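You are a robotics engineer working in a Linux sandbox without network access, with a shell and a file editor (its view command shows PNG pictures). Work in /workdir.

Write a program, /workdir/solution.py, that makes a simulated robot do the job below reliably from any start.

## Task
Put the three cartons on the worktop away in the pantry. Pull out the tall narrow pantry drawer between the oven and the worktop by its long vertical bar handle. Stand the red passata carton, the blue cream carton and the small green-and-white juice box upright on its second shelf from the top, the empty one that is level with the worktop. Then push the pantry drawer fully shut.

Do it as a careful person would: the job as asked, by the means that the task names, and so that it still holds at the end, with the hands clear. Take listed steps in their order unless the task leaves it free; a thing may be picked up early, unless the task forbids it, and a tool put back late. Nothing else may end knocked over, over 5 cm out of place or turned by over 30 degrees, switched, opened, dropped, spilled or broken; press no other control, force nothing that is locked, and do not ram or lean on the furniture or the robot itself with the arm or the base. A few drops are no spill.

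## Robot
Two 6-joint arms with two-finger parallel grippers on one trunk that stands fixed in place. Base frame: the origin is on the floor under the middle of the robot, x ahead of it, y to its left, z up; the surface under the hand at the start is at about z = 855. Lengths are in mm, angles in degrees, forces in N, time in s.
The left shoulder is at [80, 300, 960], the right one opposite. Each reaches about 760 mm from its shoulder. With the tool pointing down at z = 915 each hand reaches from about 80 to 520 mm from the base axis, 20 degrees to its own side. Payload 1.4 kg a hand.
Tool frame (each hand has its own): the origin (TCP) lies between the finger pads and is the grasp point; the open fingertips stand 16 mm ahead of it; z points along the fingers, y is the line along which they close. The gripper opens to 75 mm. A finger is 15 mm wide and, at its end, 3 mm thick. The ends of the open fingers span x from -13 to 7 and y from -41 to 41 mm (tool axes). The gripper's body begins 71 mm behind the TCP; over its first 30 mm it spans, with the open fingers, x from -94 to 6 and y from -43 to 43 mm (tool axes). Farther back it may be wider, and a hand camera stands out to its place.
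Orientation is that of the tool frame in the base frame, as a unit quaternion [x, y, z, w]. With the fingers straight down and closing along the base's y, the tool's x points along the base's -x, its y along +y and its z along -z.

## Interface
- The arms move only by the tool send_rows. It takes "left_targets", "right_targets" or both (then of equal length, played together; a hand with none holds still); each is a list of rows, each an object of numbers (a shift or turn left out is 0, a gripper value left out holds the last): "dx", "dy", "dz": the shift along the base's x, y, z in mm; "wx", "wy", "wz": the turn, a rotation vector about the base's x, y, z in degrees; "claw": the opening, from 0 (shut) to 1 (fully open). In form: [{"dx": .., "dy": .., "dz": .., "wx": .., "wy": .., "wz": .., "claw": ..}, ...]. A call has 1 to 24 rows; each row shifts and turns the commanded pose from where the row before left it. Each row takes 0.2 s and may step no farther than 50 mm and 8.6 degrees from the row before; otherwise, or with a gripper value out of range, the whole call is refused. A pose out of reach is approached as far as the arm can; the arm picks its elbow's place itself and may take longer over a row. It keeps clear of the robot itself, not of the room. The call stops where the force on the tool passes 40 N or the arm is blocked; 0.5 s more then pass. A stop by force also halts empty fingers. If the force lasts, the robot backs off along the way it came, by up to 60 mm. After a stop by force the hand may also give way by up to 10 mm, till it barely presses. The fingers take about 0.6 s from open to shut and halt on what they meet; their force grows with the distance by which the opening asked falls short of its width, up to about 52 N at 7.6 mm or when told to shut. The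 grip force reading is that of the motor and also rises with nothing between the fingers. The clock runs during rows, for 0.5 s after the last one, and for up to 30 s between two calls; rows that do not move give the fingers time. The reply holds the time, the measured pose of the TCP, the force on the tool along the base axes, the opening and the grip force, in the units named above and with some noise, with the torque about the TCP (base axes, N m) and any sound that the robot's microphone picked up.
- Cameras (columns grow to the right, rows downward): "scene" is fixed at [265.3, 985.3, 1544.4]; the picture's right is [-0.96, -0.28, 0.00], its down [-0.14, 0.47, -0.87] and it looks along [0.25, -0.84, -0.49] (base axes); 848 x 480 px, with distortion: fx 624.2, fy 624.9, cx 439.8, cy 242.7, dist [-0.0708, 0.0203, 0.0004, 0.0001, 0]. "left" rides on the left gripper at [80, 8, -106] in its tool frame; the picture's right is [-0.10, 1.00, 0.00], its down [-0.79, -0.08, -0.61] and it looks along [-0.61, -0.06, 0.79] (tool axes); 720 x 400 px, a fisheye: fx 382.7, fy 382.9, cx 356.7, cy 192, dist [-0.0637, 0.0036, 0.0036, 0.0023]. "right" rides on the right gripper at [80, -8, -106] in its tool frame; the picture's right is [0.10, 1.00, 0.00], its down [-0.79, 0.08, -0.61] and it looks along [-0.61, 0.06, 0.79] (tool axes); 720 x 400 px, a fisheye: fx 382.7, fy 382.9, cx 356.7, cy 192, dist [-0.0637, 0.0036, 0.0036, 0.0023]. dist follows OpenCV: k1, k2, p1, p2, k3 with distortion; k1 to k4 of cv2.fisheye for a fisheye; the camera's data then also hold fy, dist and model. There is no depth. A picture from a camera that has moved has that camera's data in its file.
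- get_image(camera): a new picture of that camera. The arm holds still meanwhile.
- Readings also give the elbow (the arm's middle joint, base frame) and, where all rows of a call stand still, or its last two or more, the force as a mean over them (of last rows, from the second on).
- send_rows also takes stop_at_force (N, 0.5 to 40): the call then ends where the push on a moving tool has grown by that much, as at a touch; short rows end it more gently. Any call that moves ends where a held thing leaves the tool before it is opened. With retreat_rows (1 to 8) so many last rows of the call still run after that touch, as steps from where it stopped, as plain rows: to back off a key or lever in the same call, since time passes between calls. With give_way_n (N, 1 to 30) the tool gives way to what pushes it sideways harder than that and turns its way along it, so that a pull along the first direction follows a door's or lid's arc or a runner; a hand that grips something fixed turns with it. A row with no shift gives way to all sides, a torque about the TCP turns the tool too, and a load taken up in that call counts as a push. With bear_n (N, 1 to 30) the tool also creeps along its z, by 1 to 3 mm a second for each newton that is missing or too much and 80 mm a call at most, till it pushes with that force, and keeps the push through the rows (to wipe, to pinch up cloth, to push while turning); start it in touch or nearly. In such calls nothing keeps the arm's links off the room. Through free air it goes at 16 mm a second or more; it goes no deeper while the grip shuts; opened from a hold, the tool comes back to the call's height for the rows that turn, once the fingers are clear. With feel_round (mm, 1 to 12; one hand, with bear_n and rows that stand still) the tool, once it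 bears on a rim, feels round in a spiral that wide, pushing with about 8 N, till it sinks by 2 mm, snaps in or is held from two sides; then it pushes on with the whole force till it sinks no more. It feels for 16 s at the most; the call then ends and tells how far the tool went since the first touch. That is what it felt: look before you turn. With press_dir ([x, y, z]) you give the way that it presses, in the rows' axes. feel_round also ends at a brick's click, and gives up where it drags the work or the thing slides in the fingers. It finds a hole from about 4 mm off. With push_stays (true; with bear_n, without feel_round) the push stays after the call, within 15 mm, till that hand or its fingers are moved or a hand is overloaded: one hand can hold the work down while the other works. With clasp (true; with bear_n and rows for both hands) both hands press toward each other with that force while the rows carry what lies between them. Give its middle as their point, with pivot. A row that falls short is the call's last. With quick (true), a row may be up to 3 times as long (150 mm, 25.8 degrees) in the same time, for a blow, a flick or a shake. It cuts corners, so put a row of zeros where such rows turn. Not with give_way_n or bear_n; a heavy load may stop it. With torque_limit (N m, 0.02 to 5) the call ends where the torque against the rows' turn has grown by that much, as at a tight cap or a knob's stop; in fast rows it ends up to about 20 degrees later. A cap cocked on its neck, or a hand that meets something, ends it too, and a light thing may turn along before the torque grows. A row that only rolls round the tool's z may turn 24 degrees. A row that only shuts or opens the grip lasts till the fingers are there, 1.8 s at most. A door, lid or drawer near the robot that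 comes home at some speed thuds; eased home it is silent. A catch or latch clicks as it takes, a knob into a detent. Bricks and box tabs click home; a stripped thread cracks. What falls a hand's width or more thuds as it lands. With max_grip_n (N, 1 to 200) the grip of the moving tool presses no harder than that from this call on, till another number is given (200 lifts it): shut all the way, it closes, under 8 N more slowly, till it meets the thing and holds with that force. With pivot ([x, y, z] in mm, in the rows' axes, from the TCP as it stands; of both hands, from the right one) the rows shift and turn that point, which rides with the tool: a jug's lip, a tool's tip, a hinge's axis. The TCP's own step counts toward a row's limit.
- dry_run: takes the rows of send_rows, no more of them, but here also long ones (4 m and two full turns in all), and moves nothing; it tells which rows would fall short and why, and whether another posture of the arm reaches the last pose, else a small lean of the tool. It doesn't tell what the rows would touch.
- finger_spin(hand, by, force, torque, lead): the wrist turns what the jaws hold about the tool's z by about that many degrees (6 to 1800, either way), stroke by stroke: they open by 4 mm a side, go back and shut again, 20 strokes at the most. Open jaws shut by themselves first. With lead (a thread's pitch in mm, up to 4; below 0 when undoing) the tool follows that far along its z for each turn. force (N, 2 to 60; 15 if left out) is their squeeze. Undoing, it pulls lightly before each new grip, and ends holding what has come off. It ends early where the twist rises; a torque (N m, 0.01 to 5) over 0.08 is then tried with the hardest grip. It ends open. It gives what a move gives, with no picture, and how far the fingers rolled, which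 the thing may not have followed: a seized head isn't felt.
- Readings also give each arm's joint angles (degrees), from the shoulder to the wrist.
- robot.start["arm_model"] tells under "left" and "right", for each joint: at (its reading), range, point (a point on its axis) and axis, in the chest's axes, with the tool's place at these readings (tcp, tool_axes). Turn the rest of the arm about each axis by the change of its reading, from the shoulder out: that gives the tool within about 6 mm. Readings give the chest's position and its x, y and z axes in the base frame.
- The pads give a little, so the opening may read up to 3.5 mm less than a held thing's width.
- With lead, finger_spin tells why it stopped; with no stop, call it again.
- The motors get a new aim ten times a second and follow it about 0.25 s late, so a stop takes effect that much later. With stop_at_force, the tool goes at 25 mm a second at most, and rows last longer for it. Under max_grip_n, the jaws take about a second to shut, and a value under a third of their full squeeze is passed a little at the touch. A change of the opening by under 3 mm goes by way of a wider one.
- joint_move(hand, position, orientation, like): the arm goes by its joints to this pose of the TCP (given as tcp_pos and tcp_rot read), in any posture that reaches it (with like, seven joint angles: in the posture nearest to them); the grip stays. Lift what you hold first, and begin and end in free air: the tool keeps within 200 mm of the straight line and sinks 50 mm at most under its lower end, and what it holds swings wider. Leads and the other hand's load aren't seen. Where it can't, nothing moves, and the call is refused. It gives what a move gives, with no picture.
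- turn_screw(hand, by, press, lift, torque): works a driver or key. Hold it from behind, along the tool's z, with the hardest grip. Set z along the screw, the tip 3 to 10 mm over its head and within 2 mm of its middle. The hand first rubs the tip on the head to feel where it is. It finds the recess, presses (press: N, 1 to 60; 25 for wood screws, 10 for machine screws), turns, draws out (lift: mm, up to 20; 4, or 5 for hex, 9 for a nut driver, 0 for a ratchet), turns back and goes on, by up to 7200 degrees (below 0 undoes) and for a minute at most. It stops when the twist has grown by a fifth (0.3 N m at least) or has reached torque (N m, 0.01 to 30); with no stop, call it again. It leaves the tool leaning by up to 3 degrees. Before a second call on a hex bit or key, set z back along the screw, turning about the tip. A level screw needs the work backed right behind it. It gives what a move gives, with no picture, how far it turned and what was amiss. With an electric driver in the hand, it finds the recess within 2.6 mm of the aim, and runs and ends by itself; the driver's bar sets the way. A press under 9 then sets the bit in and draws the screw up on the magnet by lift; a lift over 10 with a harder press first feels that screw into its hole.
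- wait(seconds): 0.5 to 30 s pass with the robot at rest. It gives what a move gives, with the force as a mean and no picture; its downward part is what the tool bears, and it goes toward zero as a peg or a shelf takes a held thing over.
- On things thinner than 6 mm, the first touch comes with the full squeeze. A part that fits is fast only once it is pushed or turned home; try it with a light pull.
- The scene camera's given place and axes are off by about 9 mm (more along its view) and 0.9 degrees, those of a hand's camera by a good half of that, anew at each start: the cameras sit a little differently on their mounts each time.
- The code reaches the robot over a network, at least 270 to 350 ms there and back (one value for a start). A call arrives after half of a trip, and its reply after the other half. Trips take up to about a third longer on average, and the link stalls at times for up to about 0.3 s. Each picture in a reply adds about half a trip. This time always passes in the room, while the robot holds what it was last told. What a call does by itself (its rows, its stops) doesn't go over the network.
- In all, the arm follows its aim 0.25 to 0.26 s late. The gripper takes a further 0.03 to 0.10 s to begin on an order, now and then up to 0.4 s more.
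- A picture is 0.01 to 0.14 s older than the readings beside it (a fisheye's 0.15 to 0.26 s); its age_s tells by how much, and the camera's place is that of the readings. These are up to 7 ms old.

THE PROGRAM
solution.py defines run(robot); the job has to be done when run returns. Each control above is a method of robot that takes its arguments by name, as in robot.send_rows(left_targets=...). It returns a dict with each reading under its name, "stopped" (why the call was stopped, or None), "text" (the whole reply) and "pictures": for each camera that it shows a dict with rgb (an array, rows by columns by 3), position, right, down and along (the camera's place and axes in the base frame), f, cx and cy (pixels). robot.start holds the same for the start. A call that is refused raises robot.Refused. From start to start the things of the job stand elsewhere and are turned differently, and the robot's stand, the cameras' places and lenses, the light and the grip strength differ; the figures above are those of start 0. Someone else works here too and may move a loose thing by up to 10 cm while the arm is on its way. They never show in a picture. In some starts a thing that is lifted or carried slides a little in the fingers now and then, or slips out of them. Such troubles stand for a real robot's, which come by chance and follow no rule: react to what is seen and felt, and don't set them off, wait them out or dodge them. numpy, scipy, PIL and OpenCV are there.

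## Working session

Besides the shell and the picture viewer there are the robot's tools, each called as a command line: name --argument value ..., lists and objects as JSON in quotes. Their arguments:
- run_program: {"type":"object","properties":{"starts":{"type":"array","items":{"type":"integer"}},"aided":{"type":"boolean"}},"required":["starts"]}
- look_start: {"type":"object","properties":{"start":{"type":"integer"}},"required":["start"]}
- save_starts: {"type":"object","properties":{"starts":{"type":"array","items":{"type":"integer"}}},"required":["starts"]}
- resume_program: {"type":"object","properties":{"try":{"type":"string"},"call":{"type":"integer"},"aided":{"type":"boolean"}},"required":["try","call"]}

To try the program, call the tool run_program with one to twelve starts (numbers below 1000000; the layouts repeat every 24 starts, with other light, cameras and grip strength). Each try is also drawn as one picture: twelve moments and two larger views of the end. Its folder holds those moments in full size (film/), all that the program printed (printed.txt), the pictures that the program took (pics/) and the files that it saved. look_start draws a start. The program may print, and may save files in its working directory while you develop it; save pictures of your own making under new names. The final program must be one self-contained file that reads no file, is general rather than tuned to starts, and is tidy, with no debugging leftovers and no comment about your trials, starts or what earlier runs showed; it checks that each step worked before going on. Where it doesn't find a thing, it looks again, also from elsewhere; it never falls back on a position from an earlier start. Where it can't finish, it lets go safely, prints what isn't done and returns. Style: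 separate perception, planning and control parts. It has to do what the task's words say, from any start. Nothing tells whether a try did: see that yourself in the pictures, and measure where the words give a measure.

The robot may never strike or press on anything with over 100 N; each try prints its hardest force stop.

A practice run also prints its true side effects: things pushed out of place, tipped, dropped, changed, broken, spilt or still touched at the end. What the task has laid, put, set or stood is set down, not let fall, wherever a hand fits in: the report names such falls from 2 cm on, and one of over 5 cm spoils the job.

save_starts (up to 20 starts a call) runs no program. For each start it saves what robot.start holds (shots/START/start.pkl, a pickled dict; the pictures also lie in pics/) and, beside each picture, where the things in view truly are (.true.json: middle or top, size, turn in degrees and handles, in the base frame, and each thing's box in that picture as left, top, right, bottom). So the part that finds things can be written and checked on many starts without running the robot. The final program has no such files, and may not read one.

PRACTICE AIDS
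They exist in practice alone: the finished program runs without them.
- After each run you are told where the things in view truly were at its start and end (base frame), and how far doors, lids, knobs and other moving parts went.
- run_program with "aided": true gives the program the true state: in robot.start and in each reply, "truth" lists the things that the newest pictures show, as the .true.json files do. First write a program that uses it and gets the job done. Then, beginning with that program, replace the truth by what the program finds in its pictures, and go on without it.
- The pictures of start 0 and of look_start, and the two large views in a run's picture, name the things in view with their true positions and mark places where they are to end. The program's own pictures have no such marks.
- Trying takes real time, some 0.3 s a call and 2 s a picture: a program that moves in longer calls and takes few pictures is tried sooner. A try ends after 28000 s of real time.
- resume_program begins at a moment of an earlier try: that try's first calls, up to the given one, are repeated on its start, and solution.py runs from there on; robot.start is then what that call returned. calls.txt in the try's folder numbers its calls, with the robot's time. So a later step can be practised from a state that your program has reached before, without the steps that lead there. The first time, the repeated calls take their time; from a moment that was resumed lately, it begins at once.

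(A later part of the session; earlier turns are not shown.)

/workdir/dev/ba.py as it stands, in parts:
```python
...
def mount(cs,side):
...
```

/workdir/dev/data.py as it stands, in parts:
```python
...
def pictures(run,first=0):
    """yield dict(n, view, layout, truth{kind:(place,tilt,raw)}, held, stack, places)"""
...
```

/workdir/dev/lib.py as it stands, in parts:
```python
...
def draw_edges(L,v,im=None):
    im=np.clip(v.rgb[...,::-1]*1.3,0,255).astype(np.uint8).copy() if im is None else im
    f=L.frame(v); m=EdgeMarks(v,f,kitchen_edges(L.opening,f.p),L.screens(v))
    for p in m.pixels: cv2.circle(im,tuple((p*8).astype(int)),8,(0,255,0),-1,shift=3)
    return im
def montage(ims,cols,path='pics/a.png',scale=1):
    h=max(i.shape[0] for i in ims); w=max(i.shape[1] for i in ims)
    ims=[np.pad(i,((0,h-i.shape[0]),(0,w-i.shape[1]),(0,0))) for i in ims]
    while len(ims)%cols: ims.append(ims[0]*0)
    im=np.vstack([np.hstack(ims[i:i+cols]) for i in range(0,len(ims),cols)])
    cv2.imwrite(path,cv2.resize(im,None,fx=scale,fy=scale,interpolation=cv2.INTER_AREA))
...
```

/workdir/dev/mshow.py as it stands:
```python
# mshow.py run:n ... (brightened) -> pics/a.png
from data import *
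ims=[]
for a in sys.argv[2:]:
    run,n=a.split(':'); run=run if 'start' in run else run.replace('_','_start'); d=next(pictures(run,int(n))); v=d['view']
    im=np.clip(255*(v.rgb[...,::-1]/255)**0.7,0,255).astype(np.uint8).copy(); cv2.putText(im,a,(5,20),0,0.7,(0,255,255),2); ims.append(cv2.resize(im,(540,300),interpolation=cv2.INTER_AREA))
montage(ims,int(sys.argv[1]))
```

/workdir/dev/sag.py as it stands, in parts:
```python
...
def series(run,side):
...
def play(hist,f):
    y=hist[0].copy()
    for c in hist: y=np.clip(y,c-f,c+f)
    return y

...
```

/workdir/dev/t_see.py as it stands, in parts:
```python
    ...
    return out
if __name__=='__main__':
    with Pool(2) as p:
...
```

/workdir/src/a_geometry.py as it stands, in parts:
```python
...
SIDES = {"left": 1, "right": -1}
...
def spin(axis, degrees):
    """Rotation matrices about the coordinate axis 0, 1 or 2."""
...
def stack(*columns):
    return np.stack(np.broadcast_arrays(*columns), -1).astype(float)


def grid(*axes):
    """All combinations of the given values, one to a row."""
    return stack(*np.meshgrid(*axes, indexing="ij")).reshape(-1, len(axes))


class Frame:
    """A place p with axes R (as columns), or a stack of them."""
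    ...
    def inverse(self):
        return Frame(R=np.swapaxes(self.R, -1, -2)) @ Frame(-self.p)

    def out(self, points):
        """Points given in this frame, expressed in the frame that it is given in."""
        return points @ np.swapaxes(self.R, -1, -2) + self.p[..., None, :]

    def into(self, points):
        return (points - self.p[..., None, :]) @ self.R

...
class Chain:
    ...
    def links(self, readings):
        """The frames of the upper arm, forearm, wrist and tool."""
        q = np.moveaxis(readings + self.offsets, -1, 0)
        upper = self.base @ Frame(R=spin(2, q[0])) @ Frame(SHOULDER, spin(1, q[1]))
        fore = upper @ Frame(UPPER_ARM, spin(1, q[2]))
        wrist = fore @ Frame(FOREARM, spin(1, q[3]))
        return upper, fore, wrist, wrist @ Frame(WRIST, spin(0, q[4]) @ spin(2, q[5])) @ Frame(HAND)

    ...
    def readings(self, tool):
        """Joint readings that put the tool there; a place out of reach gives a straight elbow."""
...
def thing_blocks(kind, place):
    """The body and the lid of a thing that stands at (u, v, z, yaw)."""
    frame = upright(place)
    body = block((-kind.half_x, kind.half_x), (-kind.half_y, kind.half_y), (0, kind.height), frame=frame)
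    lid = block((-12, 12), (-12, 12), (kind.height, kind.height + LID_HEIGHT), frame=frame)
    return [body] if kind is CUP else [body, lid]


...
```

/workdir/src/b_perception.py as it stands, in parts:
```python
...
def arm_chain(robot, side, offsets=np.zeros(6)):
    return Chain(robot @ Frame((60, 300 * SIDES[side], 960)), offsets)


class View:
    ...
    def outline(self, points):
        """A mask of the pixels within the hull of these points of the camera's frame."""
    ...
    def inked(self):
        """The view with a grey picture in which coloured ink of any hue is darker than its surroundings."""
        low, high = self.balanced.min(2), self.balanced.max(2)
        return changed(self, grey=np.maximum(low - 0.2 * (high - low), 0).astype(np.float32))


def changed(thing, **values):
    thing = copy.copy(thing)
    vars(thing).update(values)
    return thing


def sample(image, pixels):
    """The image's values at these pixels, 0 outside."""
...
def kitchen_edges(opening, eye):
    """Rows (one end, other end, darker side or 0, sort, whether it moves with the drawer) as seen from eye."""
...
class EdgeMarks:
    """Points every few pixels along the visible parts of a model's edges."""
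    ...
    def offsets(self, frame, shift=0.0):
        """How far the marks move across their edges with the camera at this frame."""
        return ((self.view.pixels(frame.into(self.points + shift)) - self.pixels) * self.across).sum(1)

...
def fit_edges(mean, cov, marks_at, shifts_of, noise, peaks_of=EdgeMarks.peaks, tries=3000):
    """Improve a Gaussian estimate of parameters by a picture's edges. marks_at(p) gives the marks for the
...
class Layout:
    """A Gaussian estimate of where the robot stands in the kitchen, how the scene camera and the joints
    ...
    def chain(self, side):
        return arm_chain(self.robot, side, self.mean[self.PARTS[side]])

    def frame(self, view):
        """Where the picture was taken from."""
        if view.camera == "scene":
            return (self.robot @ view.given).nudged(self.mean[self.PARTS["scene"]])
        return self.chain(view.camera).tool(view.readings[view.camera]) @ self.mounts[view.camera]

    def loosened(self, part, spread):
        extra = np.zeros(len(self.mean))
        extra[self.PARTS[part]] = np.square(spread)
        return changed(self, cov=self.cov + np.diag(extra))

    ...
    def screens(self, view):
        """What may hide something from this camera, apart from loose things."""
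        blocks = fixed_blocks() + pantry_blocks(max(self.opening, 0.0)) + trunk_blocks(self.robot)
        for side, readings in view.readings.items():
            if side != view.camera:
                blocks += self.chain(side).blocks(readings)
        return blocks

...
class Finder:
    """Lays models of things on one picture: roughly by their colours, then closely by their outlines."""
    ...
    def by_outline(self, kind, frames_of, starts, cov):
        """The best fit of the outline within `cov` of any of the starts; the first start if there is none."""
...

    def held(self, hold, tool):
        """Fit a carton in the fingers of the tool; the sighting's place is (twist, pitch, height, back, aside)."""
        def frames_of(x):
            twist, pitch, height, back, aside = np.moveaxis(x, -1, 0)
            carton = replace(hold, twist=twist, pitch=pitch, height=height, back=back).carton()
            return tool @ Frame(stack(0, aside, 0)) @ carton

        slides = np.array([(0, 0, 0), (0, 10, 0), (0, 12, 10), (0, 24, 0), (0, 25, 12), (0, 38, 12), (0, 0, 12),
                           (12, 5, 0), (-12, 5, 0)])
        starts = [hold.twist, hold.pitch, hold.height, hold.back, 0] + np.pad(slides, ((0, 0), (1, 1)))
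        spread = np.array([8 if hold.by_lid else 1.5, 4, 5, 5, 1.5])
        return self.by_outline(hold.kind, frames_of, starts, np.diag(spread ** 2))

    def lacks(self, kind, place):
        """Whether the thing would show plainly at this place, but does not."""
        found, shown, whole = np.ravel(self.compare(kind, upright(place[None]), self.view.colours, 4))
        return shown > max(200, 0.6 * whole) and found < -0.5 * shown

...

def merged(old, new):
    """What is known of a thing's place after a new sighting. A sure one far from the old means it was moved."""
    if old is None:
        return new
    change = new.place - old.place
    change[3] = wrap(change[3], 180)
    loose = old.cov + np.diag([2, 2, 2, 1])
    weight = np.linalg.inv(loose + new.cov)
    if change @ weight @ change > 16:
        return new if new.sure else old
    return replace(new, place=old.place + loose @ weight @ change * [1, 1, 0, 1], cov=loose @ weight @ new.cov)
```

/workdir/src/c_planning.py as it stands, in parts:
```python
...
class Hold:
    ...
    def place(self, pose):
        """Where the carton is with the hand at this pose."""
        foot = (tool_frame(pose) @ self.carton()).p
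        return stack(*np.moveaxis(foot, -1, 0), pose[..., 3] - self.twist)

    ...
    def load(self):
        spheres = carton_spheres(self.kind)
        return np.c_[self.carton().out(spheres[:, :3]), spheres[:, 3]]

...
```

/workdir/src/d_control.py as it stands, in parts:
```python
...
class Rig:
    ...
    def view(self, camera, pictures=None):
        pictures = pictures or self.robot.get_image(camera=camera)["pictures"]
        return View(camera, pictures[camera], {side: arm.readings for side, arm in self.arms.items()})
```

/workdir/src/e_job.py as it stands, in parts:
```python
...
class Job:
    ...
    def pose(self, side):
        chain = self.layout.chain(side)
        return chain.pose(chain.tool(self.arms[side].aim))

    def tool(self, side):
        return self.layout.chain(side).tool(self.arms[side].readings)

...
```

View /workdir/pics/a.png

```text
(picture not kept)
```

```bash
cd /workdir
cat > dev/fric.py <<'EOF'
from sag import *
np.set_printoptions(precision=2)
def grav(side,q):
    # rough gravity lever: sum of link points' height slopes
    ch=arm_chain(Frame(),side)
    def h(q):
        u,f,w,t=ch.links(q); return 1.0*u.out(np.array([[0,0,130.]]))[0,2]+1.0*f.out(np.array([[-50,0,100.]]))[0,2]+0.6*w.out(np.array([[0,0,50.]]))[0,2]+0.8*t.out(np.array([[-40,0,-110.]]))[0,2]
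    return np.array([(h(q+d*0.1)-h(q))/np.radians(0.1) for d in np.eye(6)])*9.81e-3
for run in sys.argv[1:]:
  for side in SIDES:
    S_=[s for s in series(run,side) if not(5<s['w']<20) and not s['held'] and s['stack'][-1] not in ('stand',) ]
    if len(S_)<22: continue
    E=np.array([s['q']-s['c'] for s in S_]); G=np.array([grav(side,s['q']) for s in S_])
    print(run,side,len(S_))
    for j in range(1,5):
        best=None
        for f in (0.1,0.2,0.3,0.4,0.5,0.6,0.8,1,1.3):
            d=np.array([(s['hist'][-1]-play(s['hist'],f))[j] for s in S_])/f
            A=np.c_[np.ones(len(d)),-d,-d*np.abs(G[:,j]),-G[:,j]]; x=np.linalg.lstsq(A,E[:,j],rcond=1e-3)[0]; r=(E[:,j]-A@x).std()
            if best is None or r<best[0]: best=(r,f,x)
        print('  j',j+1,'sd %.2f -> %.2f'%(E[:,j].std(),best[0]),'play',best[1],'const,fric,fric/Nm,grav',best[2],'G %.1f..%.1f'%(G[:,j].min(),G[:,j].max()))
EOF
python3 dev/fric.py 008_start{0,1,4,10,12,23}
```

```text
008_start0 left 31
  j 2 sd 0.54 -> 0.24 play 0.1 const,fric,fric/Nm,grav [0.01 0.07 0.08 0.01] G -12.7..0.2
  j 3 sd 0.65 -> 0.42 play 0.1 const,fric,fric/Nm,grav [-1.44  1.63 -0.22  0.3 ] G -5.8..-4.6
  j 4 sd 0.55 -> 0.43 play 0.1 const,fric,fric/Nm,grav [0.1  0.29 0.05 0.03] G -1.3..-0.5
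  j 5 sd 0.47 -> 0.25 play 1.3 const,fric,fric/Nm,grav [ 0.08  0.39  0.68 -0.31] G -0.3..0.2
008_start1 right 56
  j 2 sd 0.42 -> 0.19 play 0.1 const,fric,fric/Nm,grav [-0.09  0.14  0.06  0.03] G -10.2..1.0
  j 3 sd 0.49 -> 0.24 play 0.2 const,fric,fric/Nm,grav [ 0.2  -0.15  0.12  0.01] G -5.7..-4.4
  j 4 sd 0.56 -> 0.43 play 0.2 const,fric,fric/Nm,grav [ 0.01  0.47 -0.11 -0.24] G -1.3..0.0
  j 5 sd 0.52 -> 0.39 play 0.1 const,fric,fric/Nm,grav [0.18 0.17 1.11 0.3 ] G -0.4..0.4
008_start4 left 48
  j 2 sd 0.59 -> 0.23 play 0.8 const,fric,fric/Nm,grav [-0.12  0.21  0.07  0.04] G -12.6..0.1
  j 3 sd 0.59 -> 0.42 play 0.2 const,fric,fric/Nm,grav [-0.02  1.56 -0.21  0.03] G -5.8..-4.5
  j 4 sd 0.56 -> 0.49 play 1 const,fric,fric/Nm,grav [-0.9   0.68 -0.37  0.5 ] G -1.3..-0.4
  j 5 sd 0.42 -> 0.27 play 1 const,fric,fric/Nm,grav [ 0.07  0.31  0.14 -1.35] G -0.4..0.1
008_start4 right 28
  j 2 sd 0.38 -> 0.22 play 1 const,fric,fric/Nm,grav [-1.14 -0.94  0.3   0.24] G -11.4..-2.0
  j 3 sd 0.39 -> 0.24 play 0.4 const,fric,fric/Nm,grav [-3.19 -0.09  0.1   0.66] G -5.5..-5.0
  j 4 sd 0.37 -> 0.20 play 0.3 const,fric,fric/Nm,grav [-0.09  0.62 -0.36  0.04] G -1.1..-0.5
  j 5 sd 0.43 -> 0.14 play 1.3 const,fric,fric/Nm,grav [-0.06  0.26  1.2  -0.  ] G -0.3..0.3
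008_start10 left 23
  j 2 sd 0.67 -> 0.36 play 0.8 const,fric,fric/Nm,grav [-0.19  0.41  0.06  0.06] G -9.6..1.8
  j 3 sd 0.52 -> 0.30 play 1 const,fric,fric/Nm,grav [ 2.79  0.41 -0.   -0.49] G -5.8..-4.3
  j 4 sd 1.28 -> 0.79 play 1.3 const,fric,fric/Nm,grav [-1.65  2.07 -1.34  1.31] G -1.3..-0.5
  j 5 sd 0.55 -> 0.28 play 0.5 const,fric,fric/Nm,grav [0.05 0.27 1.47 0.85] G -0.2..0.4
008_start10 right 27
  j 2 sd 0.51 -> 0.19 play 0.1 const,fric,fric/Nm,grav [ 0.01  0.12  0.06 -0.01] G -10.8..1.2
  j 3 sd 0.47 -> 0.28 play 0.2 const,fric,fric/Nm,grav [-1.75 -0.64  0.21  0.4 ] G -5.4..-4.5
  j 4 sd 0.30 -> 0.26 play 0.1 const,fric,fric/Nm,grav [ 0.01  0.19 -0.02 -0.29] G -1.1..-0.0
  j 5 sd 0.44 -> 0.17 play 0.3 const,fric,fric/Nm,grav [0.1  0.12 1.37 0.07] G -0.4..0.3
008_start12 right 31
  j 2 sd 0.58 -> 0.26 play 1 const,fric,fric/Nm,grav [-0.09  0.3   0.05  0.04] G -11.3..1.0
  j 3 sd 0.56 -> 0.43 play 0.1 const,fric,fric/Nm,grav [-0.44 -0.7   0.22  0.07] G -5.3..-4.5
  j 4 sd 0.52 -> 0.38 play 0.1 const,fric,fric/Nm,grav [ 0.3   0.05  0.46 -0.19] G -1.2..-0.1
  j 5 sd 0.40 -> 0.18 play 0.1 const,fric,fric/Nm,grav [-0.05  0.14  1.2   0.21] G -0.4..0.3
008_start23 right 47
  j 2 sd 0.73 -> 0.25 play 1 const,fric,fric/Nm,grav [0.03 0.05 0.08 0.01] G -13.0..-0.5
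  j 3 sd 0.61 -> 0.30 play 0.1 const,fric,fric/Nm,grav [-2.2  -0.02  0.1   0.48] G -5.8..-4.5
  j 4 sd 0.52 -> 0.28 play 0.4 const,fric,fric/Nm,grav [ 0.41  0.61 -0.15 -0.61] G -1.3..-0.0
  j 5 sd 0.44 -> 0.25 play 0.1 const,fric,fric/Nm,grav [-0.12  0.33  0.62  0.19] G -0.4..0.3
```

```bash
cd /workdir && python3 - <<'EOF'
import re
p='src/b_perception.py'; s=open(p).read()
old=s[s.index('    def held(self, hold, tool):'):s.index('    def lacks(self')]
new='''    def gripped(self, hold, tool):
        """The hold, corrected by the outline of the carton on which the fingers have just shut."""
        def frames_of(x):
            twist, pitch, height, back, aside = np.moveaxis(x, -1, 0)
            carton = replace(hold, twist=twist, pitch=pitch, height=height, back=back).carton()
            return tool @ Frame(stack(0, aside, 0)) @ carton

        start = np.array([hold.twist, hold.pitch, hold.height, hold.back, 0])
        spread = np.array([5 if hold.by_lid else 1.5, 0.7, 1.5, 4, 1.5])
        return replace(hold, back=self.by_outline(hold.kind, frames_of, [start], np.diag(spread ** 2)).place[3])

'''
s=s.replace(old,new)
s=s.replace('''def merged(old, new):''','''class HeldFace:
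    """Follows a carton in the fingers by the print on the face that it turns to the hand's camera."""
    SLIDES = np.arange(-10, 61)

    def __init__(self, view, mount, hold):
        kind, eye = hold.kind, (hold.carton().inverse() @ mount).p
        sizes = np.array([(kind.half_x, kind.half_y), (kind.half_y, kind.half_x)] * 2)
        turns = spin(2, np.arange(0, 360, 90))
        face = np.argmax(turns[:, :, 0] @ eye - sizes[:, 0])
        (depth, half), heights = sizes[face], np.arange(-self.SLIDES[-1], kind.height - self.SLIDES[0])
        self.points = stack(depth, np.arange(1 - half, half), heights[:, None]) @ turns[face].T
        self.mount, self.hold = mount, hold
        self.print, self.shown = (rows[self.SLIDES[-1]:self.SLIDES[0]] for rows in self.flattened(view, hold))

    def flattened(self, view, hold):
        """The print's contrast in the plane of the face, a pixel to a millimetre, and where it is in sight."""
        pixels = view.pixels(self.mount.into(hold.carton().out(self.points)))
        shown = (sample(view.free, pixels) > 0.99).astype(np.float32)
        shade = np.log(sample(view.inked.grey, pixels) + 10) * shown
        fine, coarse = (cv2.GaussianBlur(shade, (0, 0), blur) / (cv2.GaussianBlur(shown, (0, 0), blur) + 1e-6)
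                        for blur in (1.2, 7))
        return np.tanh(4 * (fine - coarse)) * shown, shown

    def follow(self, view):
        """The hold that this picture shows, and how well the print matches there, from 0 to 1."""
        def overlaps(now, first):
            return cv2.matchTemplate(now, first, cv2.TM_CCORR)[::-1, 0]

        best, match = self.hold, 0.0
        for pitches, backs in ((np.arange(-24, 25, 4), np.arange(-16, 25, 4)), (np.arange(-3, 4), np.arange(-3, 4))):
            middle = replace(best, height=self.hold.height)
            for pitch, back in grid(pitches, backs):
                hold = replace(middle, pitch=middle.pitch + pitch, back=middle.back + back)
                contrast, shown = self.flattened(view, hold)
                power = overlaps(contrast ** 2, self.shown) * overlaps(shown, self.print ** 2)
                share = overlaps(shown, self.shown) / (self.shown.sum() + 1)
                matches = overlaps(contrast, self.print) / np.sqrt(np.abs(power) + 1) * np.clip(1.6 * share, 0, 1)
                if matches.max() > match:
                    best, match = replace(hold, height=hold.height + self.SLIDES[matches.argmax()]), matches.max()
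        return best, match


def merged(old, new):''')
open(p,'w').write(s)
EOF
cat > dev/t_held.py <<'EOF'
from data import *
from multiprocessing import Pool
def one(run):
    out=[]; face=None
    for d in pictures(run):
        v=d['view']
        if v.camera not in d['held']: continue
        h=d['held'][v.camera]; lay=d['layout']; tool=lay.chain(v.camera).tool(v.readings[v.camera]); t0=time.time()
        if d['stack'][1]=='take' and not (face and last>d['n']-4 and h.kind==face.hold.kind):
            h=replace(h,by_lid=h.height>h.kind.height)
            h0=h; h=Finder(v,lay.frame(v),lay.screens(v)).gripped(h,tool); face=HeldFace(v,lay.mounts[v.camera],h); m=1; tag=f'REF {h.kind.name[:5]} t{h.twist:.0f} p{h.pitch:.0f} h{h.height:.0f} b{h0.back:.0f}->{h.back:.0f}'
        else:
            h,m=face.follow(v); tag=f'   dp{h.pitch-face.hold.pitch:3.0f} dh{h.height-face.hold.height:3.0f} db{h.back-face.hold.back:3.0f} m{m:.2f}'
        last=d['n']
        line=f"{run[-9:]} {d['n']:3d} {tag:36s} {time.time()-t0:.1f}s"
        if h.kind in d['truth']:
            raw=d['truth'][h.kind][2]; c=d['rob'].out(np.array([raw['centre']],float))[0]
            F=tool@h.carton()
            e=(F.out(np.array([[0,0,raw['size'][2]/2]]))[0]-c)@spin(2,lay.chain(v.camera).pose(tool)[3])
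            line+=f" err {np.round(e).astype(int)} tilt {np.degrees(np.arccos(F.R[2,2])):.0f}/{raw['tilt']}"
        out.append(line)
    return out
if __name__=='__main__':
    with Pool(2) as p:
        for o in p.map(one,sys.argv[1:]): print('\n'.join(o))
EOF
python3 dev/t_held.py 008_start{1,4,10,12,23} 007_start8 2>&1 | sed 's/  */ /g; s/\[ /[/g; s/.*start//' | cut -c1-170
```

```text
1 48 REF cream t90 p21 h95 b13->14 0.2s err [-2 0 -1] tilt 1/1
1 51 dp 0 dh 0 db 0 m0.93 1.7s err [-3 0 -6] tilt 12/14
1 55 dp 0 dh 0 db 0 m0.94 1.8s err [-3 1 -6] tilt 1/2
1 76 REF passa t0 p56 h95 b0->1 0.2s err [-3 1 -1] tilt 1/1
1 78 dp 0 dh 0 db 0 m0.99 1.3s err [-2 0 1] tilt 1/1
1 98 REF juice t0 p26 h69 b11->13 0.2s err [-2 -1 -3] tilt 0/0
1 101 dp -2 dh 0 db 1 m0.94 1.4s err [-2 -1 -13] tilt 10/14
1 106 dp 1 dh 0 db 0 m0.96 1.5s err [-4 -3 -11] tilt 1/2
1 127 REF passa t0 p21 h84 b18->15 0.2s err [-6 0 4] tilt 1/1
1 130 dp 0 dh 0 db 0 m0.95 1.3s err [3 -6 5] tilt 3/4
1 148 REF passa t0 p21 h84 b18->20 0.1s err [3 -4 -4] tilt 1/0
1 151 dp 0 dh 0 db 0 m0.87 1.4s err [-1 -3 -14] tilt 12/15
1 158 dp 0 dh 0 db 0 m0.95 1.6s err [2 -4 -4] tilt 1/2
4 46 REF juice t0 p32 h69 b0->1 0.2s err [0 -1 17] tilt 1/1
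4 51 dp-13 dh-10 db -8 m0.37 1.2s err [-17 11 67] tilt 15/12
4 73 REF juice t0 p15 h69 b0->0 0.1s err [-2 0 0] tilt 1/0
4 75 dp 0 dh 0 db 0 m0.97 1.2s err [1 1 0] tilt 17/18
4 82 dp 3 dh -3 db 4 m0.88 1.3s err [4 4 3] tilt 7/5
4 103 REF cream t0 p32 h84 b0->-2 0.2s err [1 0 1] tilt 0/0
4 107 dp -1 dh 7 db -1 m0.80 1.7s err [1 0 0] tilt 1/1
4 130 REF cream t90 p8 h84 b0->-1 0.2s err [-1 3 3] tilt 0/1
4 132 dp -2 dh 7 db -1 m0.87 2.0s err [-2 3 -1] tilt 10/12
4 137 dp -1 dh 12 db -1 m0.81 1.9s err [-1 2 1] tilt 1/2
4 159 REF passa t0 p21 h84 b0->-0 0.2s err [-2 0 -1] tilt 0/0
4 163 dp 0 dh 0 db 0 m0.97 1.6s err [-2 0 -2] tilt 1/1
4 183 REF passa t0 p8 h73 b0->-1 0.2s err [-1 -1 0] tilt 0/0
4 186 dp 0 dh 6 db -1 m0.91 1.9s err [0 1 -4] tilt 11/12
4 188 dp 1 dh 5 db -1 m0.90 1.6s err [-1 -1 2] tilt 11/11
4 193 dp 1 dh 5 db -1 m0.90 1.6s err [-1 1 1] tilt 2/2
10 49 REF juice t90 p26 h69 b4->4 0.2s err [-1 2 1] tilt 0/0
10 51 dp 0 dh 0 db 1 m0.89 1.6s err [3 2 -1] tilt 6/5
10 54 dp 0 dh 0 db 0 m0.59 1.8s err [2 1 -1] tilt 6/5
10 73 REF cream t0 p26 h63 b13->11 0.2s err [0 1 0] tilt 0/0
10 76 dp -1 dh 0 db 1 m0.94 1.6s err [5 3 -1] tilt 1/2
10 80 dp 0 dh 0 db 0 m0.75 1.7s err [3 2 0] tilt 0/0
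10 98 REF passa t0 p21 h73 b18->27 0.2s err [0 3 1] tilt 0/0
10 101 dp 0 dh 0 db 0 m0.92 1.7s err [2 1 5] tilt 1/2
10 105 dp 6 dh 5 db -8 m0.76 1.7s err [-7 1 -1] tilt 6/0
12 46 REF passa t0 p26 h63 b18->19 0.2s err [-3 -1 1] tilt 1/1
12 49 dp 0 dh 0 db 0 m0.96 1.3s err [1 2 3] tilt 11/12
12 53 dp -1 dh 2 db 0 m0.94 1.3s err [-1 1 2] tilt 2/2
12 75 REF juice t0 p26 h80 b11->9 0.2s err [-4 1 1] tilt 0/0
12 77 dp -1 dh 0 db 1 m0.94 1.4s err [-1 3 3] tilt 12/13
12 80 dp -4 dh 1 db 0 m0.84 1.4s err [-3 3 1] tilt 4/1
12 101 REF cream t0 p26 h63 b13->14 0.2s err [2 1 -2] tilt 0/0
12 104 dp 3 dh -1 db -2 m0.91 1.9s err [3 2 -1] tilt 1/3
12 107 dp -1 dh 0 db 0 m0.65 1.8s err [5 3 -3] tilt 4/3
12 124 REF passa t0 p26 h63 b18->20 0.2s err [-1 1 0] tilt 1/1
12 128 dp -1 dh 0 db 0 m0.94 1.7s err [0 4 0] tilt 1/0
12 132 dp -1 dh 0 db 0 m0.70 1.9s err [0 4 -2] tilt 1/0
23 48 REF juice t90 p21 h80 b4->4 0.2s err [-1 1 -1] tilt 0/0
23 50 dp 0 dh 0 db 0 m0.87 1.7s err [2 3 1] tilt 27/27
23 55 dp -3 dh 4 db -1 m0.72 1.6s err [-1 3 -2] tilt 0/3
23 75 REF passa t0 p15 h95 b18->19 0.2s err [-1 2 -2] tilt 1/1
23 77 dp -3 dh 1 db 0 m0.94 1.7s err [1 3 -2] tilt 17/18
23 84 dp -3 dh 1 db 0 m0.98 1.8s err [-2 2 -1] tilt 7/6
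23 122 REF cream t-250 p-4 h129 b7->9 0.2s err [-3 2 2] tilt 1/1
23 125 dp 0 dh 0 db 0 m0.96 2.1s err [-4 3 1] tilt 2/2
8 51 REF juice t90 p26 h69 b4->3 0.2s err [6 -2 -2] tilt 0/0
8 53 dp 0 dh 0 db 0 m0.96 1.8s err [6 -1 -2] tilt 1/1
8 57 dp 8 dh 4 db -2 m0.73 1.6s err [4 1 2] tilt 19/13
8 62 dp 8 dh 4 db -1 m0.56 1.7s err [7 2 2] tilt 8/2
8 90 REF cream t90 p21 h84 b13->17 0.2s err [0 0 -1] tilt 0/0
8 92 dp 0 dh 0 db 0 m0.98 2.0s err [-1 -1 0] tilt 2/2
8 99 dp 3 dh 0 db 5 m0.78 2.0s err [5 3 4] tilt 15/12
8 104 dp 7 dh -1 db 7 m0.77 1.9s err [6 2 5] tilt 7/1
8 120 REF passa t0 p21 h73 b18->16 0.2s err [1 -1 0] tilt 0/1
8 122 dp 2 dh 0 db 0 m0.96 1.8s err [0 -1 1] tilt 3/3
8 128 dp 5 dh 21 db 8 m0.76 1.9s err [1 3 6] tilt 5/2
8 135 dp-19 dh 33 db -5 m0.65 1.8s err [-26 4 -8] tilt 18/2
```

```bash
cd /workdir && cat > dev/eshow.py <<'EOF'
# eshow.py cols run:n ... kitchen edges overlay + true box of cartons
from data import *
ims=[]
for a in sys.argv[2:]:
    run,n=a.split(':'); run=run if 'start' in run else run.replace('_','_start'); d=next(pictures(run,int(n))); v=d['view']
    im=np.clip(255*(v.rgb[...,::-1]/255)**0.7,0,255).astype(np.uint8).copy(); draw_edges(d['layout'],v,im); cv2.putText(im,a,(5,20),0,0.7,(0,255,255),2); ims.append(im)
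montage(ims,int(sys.argv[1]))
EOF
python3 dev/eshow.py 2 008_1:101 008_1:151 008_1:106 008_1:51 007_8:135 008_10:105; grep -A1 "#\(48\|51\|55\|58\|9[0-9]\|101\|106\|11[0-9]\|148\|151\|158\) get_image" runs/008_start1/printed.txt | grep -o "#[0-9]* get_image {'camera': '.\|layout.*" | paste - - | cut -c1-130
```

```text
#48 get_image {'camera': 'r	layout [346.6 496.8 -90.9] [ 2.5 -0.3  0.9 -2.   4.   4.3] op 400.2
#51 get_image {'camera': 'r	layout [346.7 497.1 -90.9] [ 2.6 -0.1  0.7 -1.6  4.2  4. ] op 400.2
#55 get_image {'camera': 'r	layout [346.7 496.9 -90.9] [ 2.6 -0.1  0.6 -2.   4.2  3.7] op 400.1
#91 get_image {'camera': 'r	layout [346.9 497.5 -91. ] [ 1.9 -0.1  1.  -2.6  3.1  3.5] op 399.8
#98 get_image {'camera': 'r	layout [346.9 497.5 -91. ] [ 1.9  0.   1.2 -2.6  2.9  3.6] op 399.8
#101 get_image {'camera': 'r	layout [346.9 497.4 -91. ] [ 1.8  0.1  1.2 -2.7  3.1  3.5] op 399.7
#106 get_image {'camera': 'r	layout [346.6 497.5 -91. ] [ 1.7  0.   0.7 -1.8  2.9  2.6] op 399.4
#116 get_image {'camera': 'r	layout [346.7 497.5 -91. ] [ 1.6  0.1  1.2 -1.7  3.4  2.8] op 399.4
#148 get_image {'camera': 'r	layout [346.4 497.6 -91. ] [ 1.2  0.2  0.8 -2.1  2.7  2.9] op 399.3
#151 get_image {'camera': 'r	layout [346.3 497.6 -91. ] [ 1.   0.1  0.7 -2.2  3.1  3.1] op 399.3
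#158 get_image {'camera': 'r	layout [346.3 497.5 -91. ] [ 1.  -0.2  0.  -2.7  2.7  2.6] op 399.2
```

View /workdir/pics/a.png

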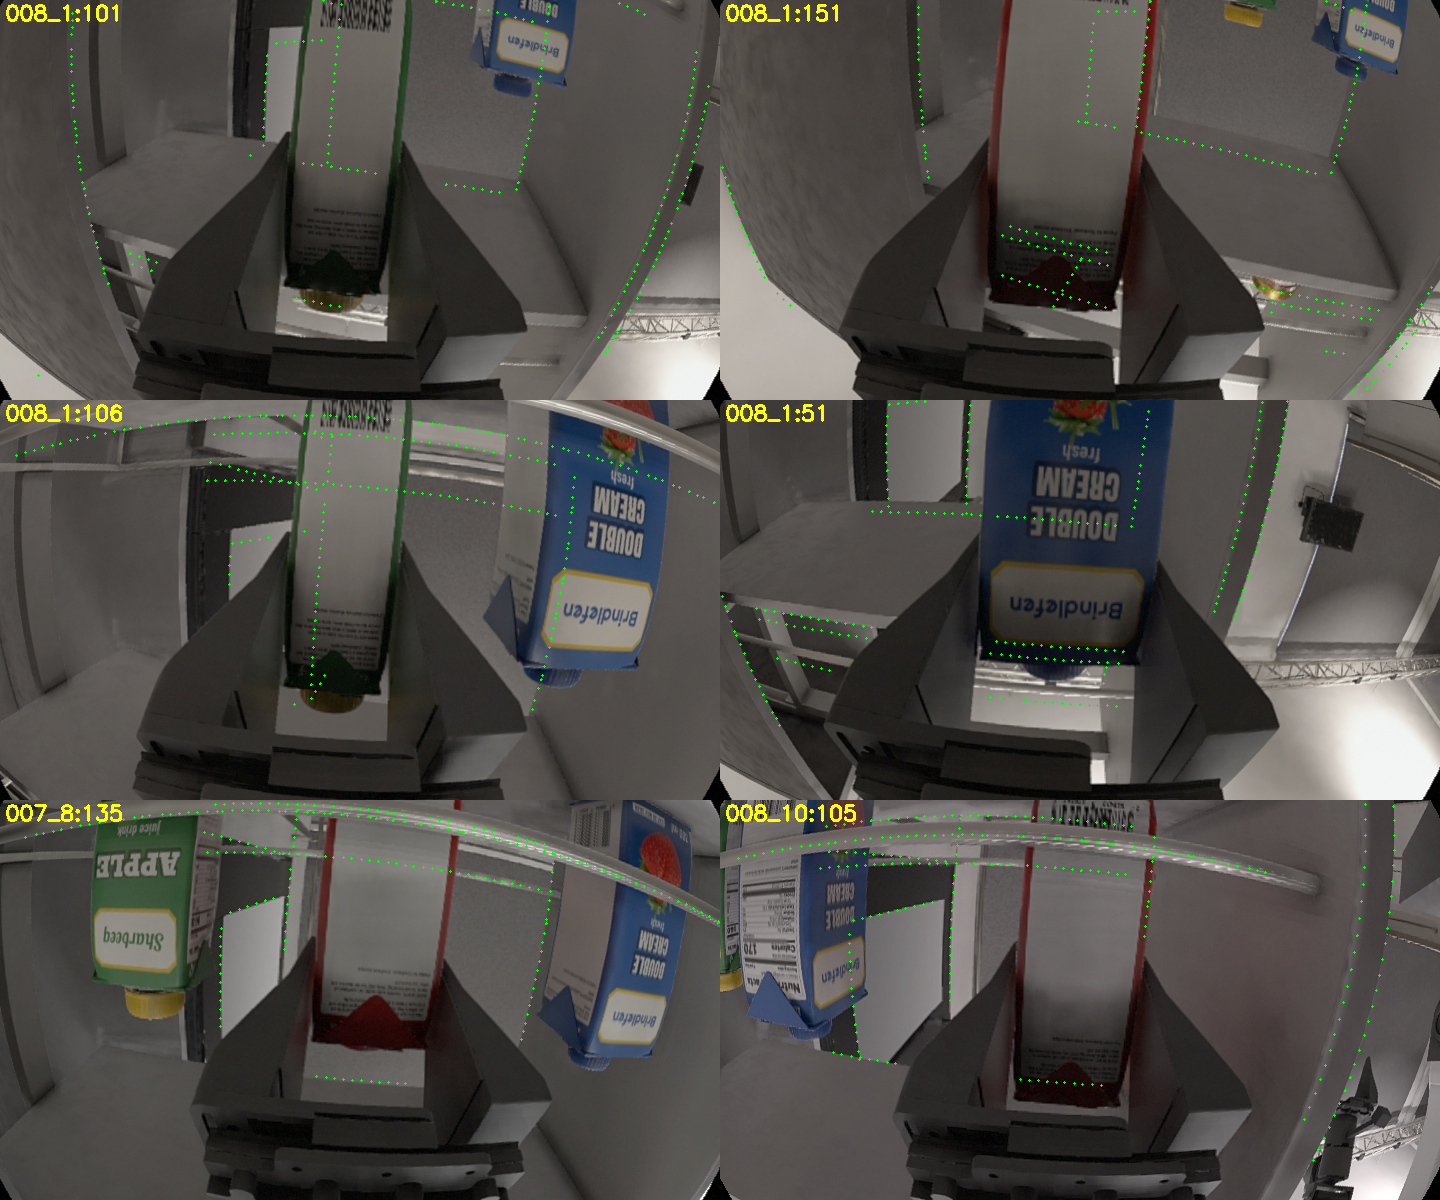

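```bash
cd /workdir && cat > dev/t_drift.py <<'EOF'
# t_drift.py run side : per picture, online offsets vs an independent loose fit
from data import *
run,side=sys.argv[1:3]
D=[d for d in pictures(run) if d['view'].camera==side]
def bg(d):
    v=d['view']
    if side in d['held']:
        return changed(v,free=v.free*~v.outline(d['layout'].mounts[side].into(d['held'][side].load()[:,:3])))
    return v
for d in D:
    L=d['layout']; v=bg(d); blocks=[r for k,p in d['places'].items() for r in thing_blocks(k,p)]
    P=L.loosened(side,(0.5,0.6,0.7,0.8,0.8,0.8))
    def marks_at(mean):
        lay=changed(P,mean=mean); f=lay.frame(v); return EdgeMarks(v,f,kitchen_edges(lay.opening,f.p),lay.screens(v)+blocks)
    def shifts_of(m,o,n): return m.offsets(changed(P,mean=n).frame(v),m.moves*[n[-1]-o[-1],0,0])
    fit=fit_edges(P.mean,P.cov,marks_at,shifts_of,2.5,tries=6000); N=changed(P,mean=fit.mean)
    f0=fit_edges(L.mean,L.cov*1e-4,marks_at,shifts_of,2.5,tries=0)
    q=v.readings[side]; sl=Layout.PARTS[side]
    print(d['n'],'/'.join(d['stack'][1:3])[:16].ljust(16),'H' if d['held'] else ' ',L.mean[sl],'sum %.1f'%L.mean[sl][1:4].sum(),'n',len(marks_at(L.mean).points),'f%.2f s%.0f'%(f0.found,f0.score),'| loose sum %.1f'%N.mean[sl][1:4].sum(),'dTCP',N.chain(side).tool(q).p-L.chain(side).tool(q).p,'f%.2f s%.0f'%(fit.found,fit.score),'q',np.round(q).astype(int))
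EOF
python3 dev/t_drift.py 008_start1 right | sed 's/  */ /g; s/\[ /[/g'
```

```text
0 [2.2 -0.3 0.7 -2.4 3.8 3.7] sum -1.9 n 31 f0.39 s3 | loose sum -2.6 dTCP [-1.3 -3.2 2.2] f0.64 s15 q [-59 5 121 53 0 -59]
14 calibrate [2.2 -0.3 0.7 -2.4 3.8 3.7] sum -1.9 n 83 f0.82 s57 | loose sum -1.9 dTCP [-0.5 0.2 -1.2] f0.88 s69 q [-99 -24 106 72 -19 -34]
17 calibrate [2.2 -0.3 0.7 -2.4 3.8 3.7] sum -1.9 n 124 f0.74 s48 | loose sum -2.1 dTCP [-0.1 -0.7 4.1] f0.94 s117 q [85 -31 143 44 58 62]
19 calibrate [2.2 -0.3 0.7 -2.4 3.8 3.7] sum -1.9 n 191 f0.13 s-24 | loose sum -2.6 dTCP [-0.7 -0.6 5. ] f0.95 s190 q [26 -1 97 72 16 54]
21 calibrate [2.2 -0.3 0.7 -2.4 3.8 3.7] sum -1.9 n 71 f0.86 s60 | loose sum -2.0 dTCP [0.3 0.4 -0.1] f0.86 s60 q [-44 -31 114 66 19 27]
27 take_bar/look [2. -0.2 0.9 -2.4 3.9 3.6] sum -1.7 n 128 f0.74 s80 | loose sum -0.6 dTCP [0.3 1.4 -7. ] f0.81 s86 q [2 -25 146 -29 14 -4]
36 leave_bar/look [2.5 -0.1 0.8 -2.1 4.5 3.6] sum -1.4 n 56 f0.55 s18 | loose sum -1.5 dTCP [0.4 0.9 2.3] f0.66 s23 q [62 35 81 -24 74 -3]
41 approach/look [2.5 -0.3 0.7 -2.1 4.1 4.1] sum -1.6 n 63 f0.97 s57 | loose sum -1.7 dTCP [-0.5 -0.1 -0.7] f0.98 s60 q [-98 -35 117 60 -5 -3]
43 approach/look [2.4 -0.3 0.9 -2. 4.1 4.2] sum -1.5 n 44 f0.91 s39 | loose sum -1.5 dTCP [-0.1 0. -0.1] f0.93 s41 q [-44 -19 143 5 50 29]
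48 take/check_hold H [2.5 -0.3 0.9 -2. 4. 4.3] sum -1.3 n 50 f0.90 s45 | loose sum -1.3 dTCP [-0. -0. -0.] f0.90 s45 q [-55 -12 138 -4 42 19]
51 deliver/check_ho H [2.6 -0.1 0.7 -1.6 4.2 4. ] sum -1.0 n 162 f0.53 s50 | loose sum -2.4 dTCP [0.9 -1. 8.7] f0.88 s115 q [69 -27 147 -3 65 20]
55 deliver/stand H [2.6 -0.1 0.6 -2. 4.2 3.7] sum -1.5 n 147 f0.59 s57 | loose sum -2.5 dTCP [1.5 -0.9 7. ] f0.92 s97 q [40 -4 136 -14 35 14]
62 deliver/stand [2.6 -0. 0.7 -2.1 4.4 3.5] sum -1.5 n 236 f0.34 s14 | loose sum -2.7 dTCP [2. -2.9 6.4] f0.74 s91 q [49 -11 143 -8 41 20]
66 approach/look [2.4 0. 0.6 -2. 4. 4. ] sum -1.4 n 68 f1.00 s65 | loose sum -1.3 dTCP [-0.3 -0.1 -0.3] f1.00 s71 q [-94 -15 96 72 8 18]
69 approach/look [2.4 -0. 0.7 -2.2 4. 3.9] sum -1.6 n 61 f1.00 s58 | loose sum -1.7 dTCP [-0.7 0.1 -1. ] f0.98 s60 q [-96 -30 109 77 -6 -9]
71 approach/look [2.3 -0. 0.7 -2.3 3.8 4. ] sum -1.6 n 57 f1.00 s57 | loose sum -1.7 dTCP [-0.1 -0. -0.4] f1.00 s58 q [-79 -33 122 62 11 20]
76 take/check_hold H [2.4 -0. 0.8 -2.3 3.6 4.1] sum -1.5 n 53 f1.00 s55 | loose sum -1.5 dTCP [-0.1 -0.1 -0.4] f1.00 s56 q [-85 -25 126 49 8 15]
78 deliver/stand H [2. -0.1 0.7 -2.6 3.6 3.7] sum -2.0 n 71 f0.97 s71 | loose sum -2.0 dTCP [-0.8 0.2 -0.5] f0.99 s73 q [-73 9 92 53 -25 -40]
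86 deliver/stand [2. -0.1 0.8 -2.5 3.3 3.5] sum -1.9 n 68 f0.97 s68 | loose sum -1.9 dTCP [0. 0.1 -0.2] f1.00 s70 q [-78 5 95 57 -27 -44]
89 approach/look [2. -0.2 0.8 -2.5 3.5 3.5] sum -1.8 n 52 f0.96 s50 | loose sum -1.9 dTCP [0.1 0.1 -0.1] f0.96 s50 q [-69 -30 106 77 17 30]
91 approach/look [1.9 -0.1 1. -2.6 3.1 3.5] sum -1.6 n 40 f0.78 s25 | loose sum -1.6 dTCP [-0.1 -0.2 -0.2] f0.78 s29 q [-67 -5 129 34 57 60]
98 take/check_hold H [1.9 0. 1.2 -2.6 2.9 3.6] sum -1.4 n 32 f0.78 s23 | loose sum -1.5 dTCP [-0.4 -0.8 -0.4] f0.82 s26 q [-77 -3 127 22 54 46]
101 deliver/check_ho H [1.8 0.1 1.2 -2.7 3.1 3.5] sum -1.4 n 174 f0.48 s27 | loose sum -3.5 dTCP [2. -2.1 14. ] f0.79 s76 q [56 -40 153 11 60 26]
106 deliver/stand H [1.7 0. 0.7 -1.8 2.9 2.6] sum -1.1 n 173 f0.25 s-9 | loose sum -3.3 dTCP [2. -1.9 9.3] f0.65 s68 q [29 -9 142 -9 32 17]
116 deliver/stand [1.6 0.1 1.2 -1.7 3.4 2.8] sum -0.4 n 254 f0.41 s31 | loose sum -3.1 dTCP [2.3 -2.8 13.5] f0.69 s104 q [37 -18 149 -5 38 23]
120 approach/look [1.3 -0.2 1. -2.1 3. 2.8] sum -1.3 n 71 f1.00 s73 | loose sum -1.3 dTCP [-0.5 0.1 -0.3] f1.00 s74 q [-101 12 71 73 -25 -43]
122 approach/look [1.4 -0.2 0.8 -1.9 3.1 3.1] sum -1.2 n 114 f0.89 s94 | loose sum -1.4 dTCP [-0. -0.3 0.3] f0.89 s95 q [-99 -2 126 29 -69 -63]
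127 take/check_hold H [1.3 -0.3 0.7 -1.9 3. 3.3] sum -1.4 n 42 f0.83 s34 | loose sum -1.6 dTCP [-0.1 -0.5 0.7] f0.93 s38 q [-87 -4 131 2 -58 -36]
130 deliver/stand H [1.2 -0.2 1. -1.7 2.8 3.1] sum -0.9 n 41 f0.76 s26 | loose sum -0.9 dTCP [0.3 0.2 -0. ] f0.76 s27 q [-100 2 121 14 53 37]
136 deliver/stand [1.3 -0.1 0.8 -2.1 2.7 3.3] sum -1.3 n 38 f0.84 s28 | loose sum -1.4 dTCP [-0.5 -0.5 -0.3] f0.84 s30 q [-88 1 120 32 60 56]
139 approach/look [1.3 0. 0.6 -2.4 2.8 2.9] sum -1.8 n 91 f0.99 s92 | loose sum -1.8 dTCP [-0.1 0.3 0. ] f0.99 s94 q [-82 -23 108 66 25 35]
141 approach/look [1.3 0.1 0.7 -2.4 2.8 2.9] sum -1.6 n 38 f0.68 s22 | loose sum -1.7 dTCP [-0.9 -1. -0.8] f0.70 s21 q [-86 4 120 35 64 62]
148 take/check_hold H [1.2 0.2 0.8 -2.1 2.7 2.9] sum -1.1 n 41 f0.76 s25 | loose sum -1.1 dTCP [-1.4 -1.2 -1.1] f0.76 s27 q [-98 3 122 14 57 40]
151 deliver/check_ho H [1. 0.1 0.7 -2.2 3.1 3.1] sum -1.5 n 149 f0.31 s2 | loose sum -3.9 dTCP [6.2 -0.6 12.8] f0.76 s60 q [56 -57 156 25 71 30]
158 deliver/stand H [1. -0.2 0. -2.7 2.7 2.6] sum -2.9 n 115 f0.39 s11 | loose sum -3.2 dTCP [6.6 4.8 0.6] f0.49 s17 q [20 -14 147 -15 35 15]
165 deliver/stand [1.3 -0.3 0.2 -3.4 3.1 2.2] sum -3.5 n 234 f0.70 s110 | loose sum -3.6 dTCP [0.9 0.5 -0. ] f0.72 s121 q [32 -25 153 -4 44 22]
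169 take_bar/look [1.5 -0.1 0.2 -3.1 3. 2.1] sum -3.0 n 51 f0.51 s15 | loose sum -2.5 dTCP [2.5 9.1 -0.8] f0.92 s46 q [61 31 88 -25 74 -2]
179 leave_bar/look [1.6 -0.5 0.4 -2.9 2.9 2.7] sum -3.0 n 127 f0.68 s62 | loose sum -3.3 dTCP [0.4 1.8 1.1] f0.74 s76 q [2 -24 145 -28 14 -2]
```

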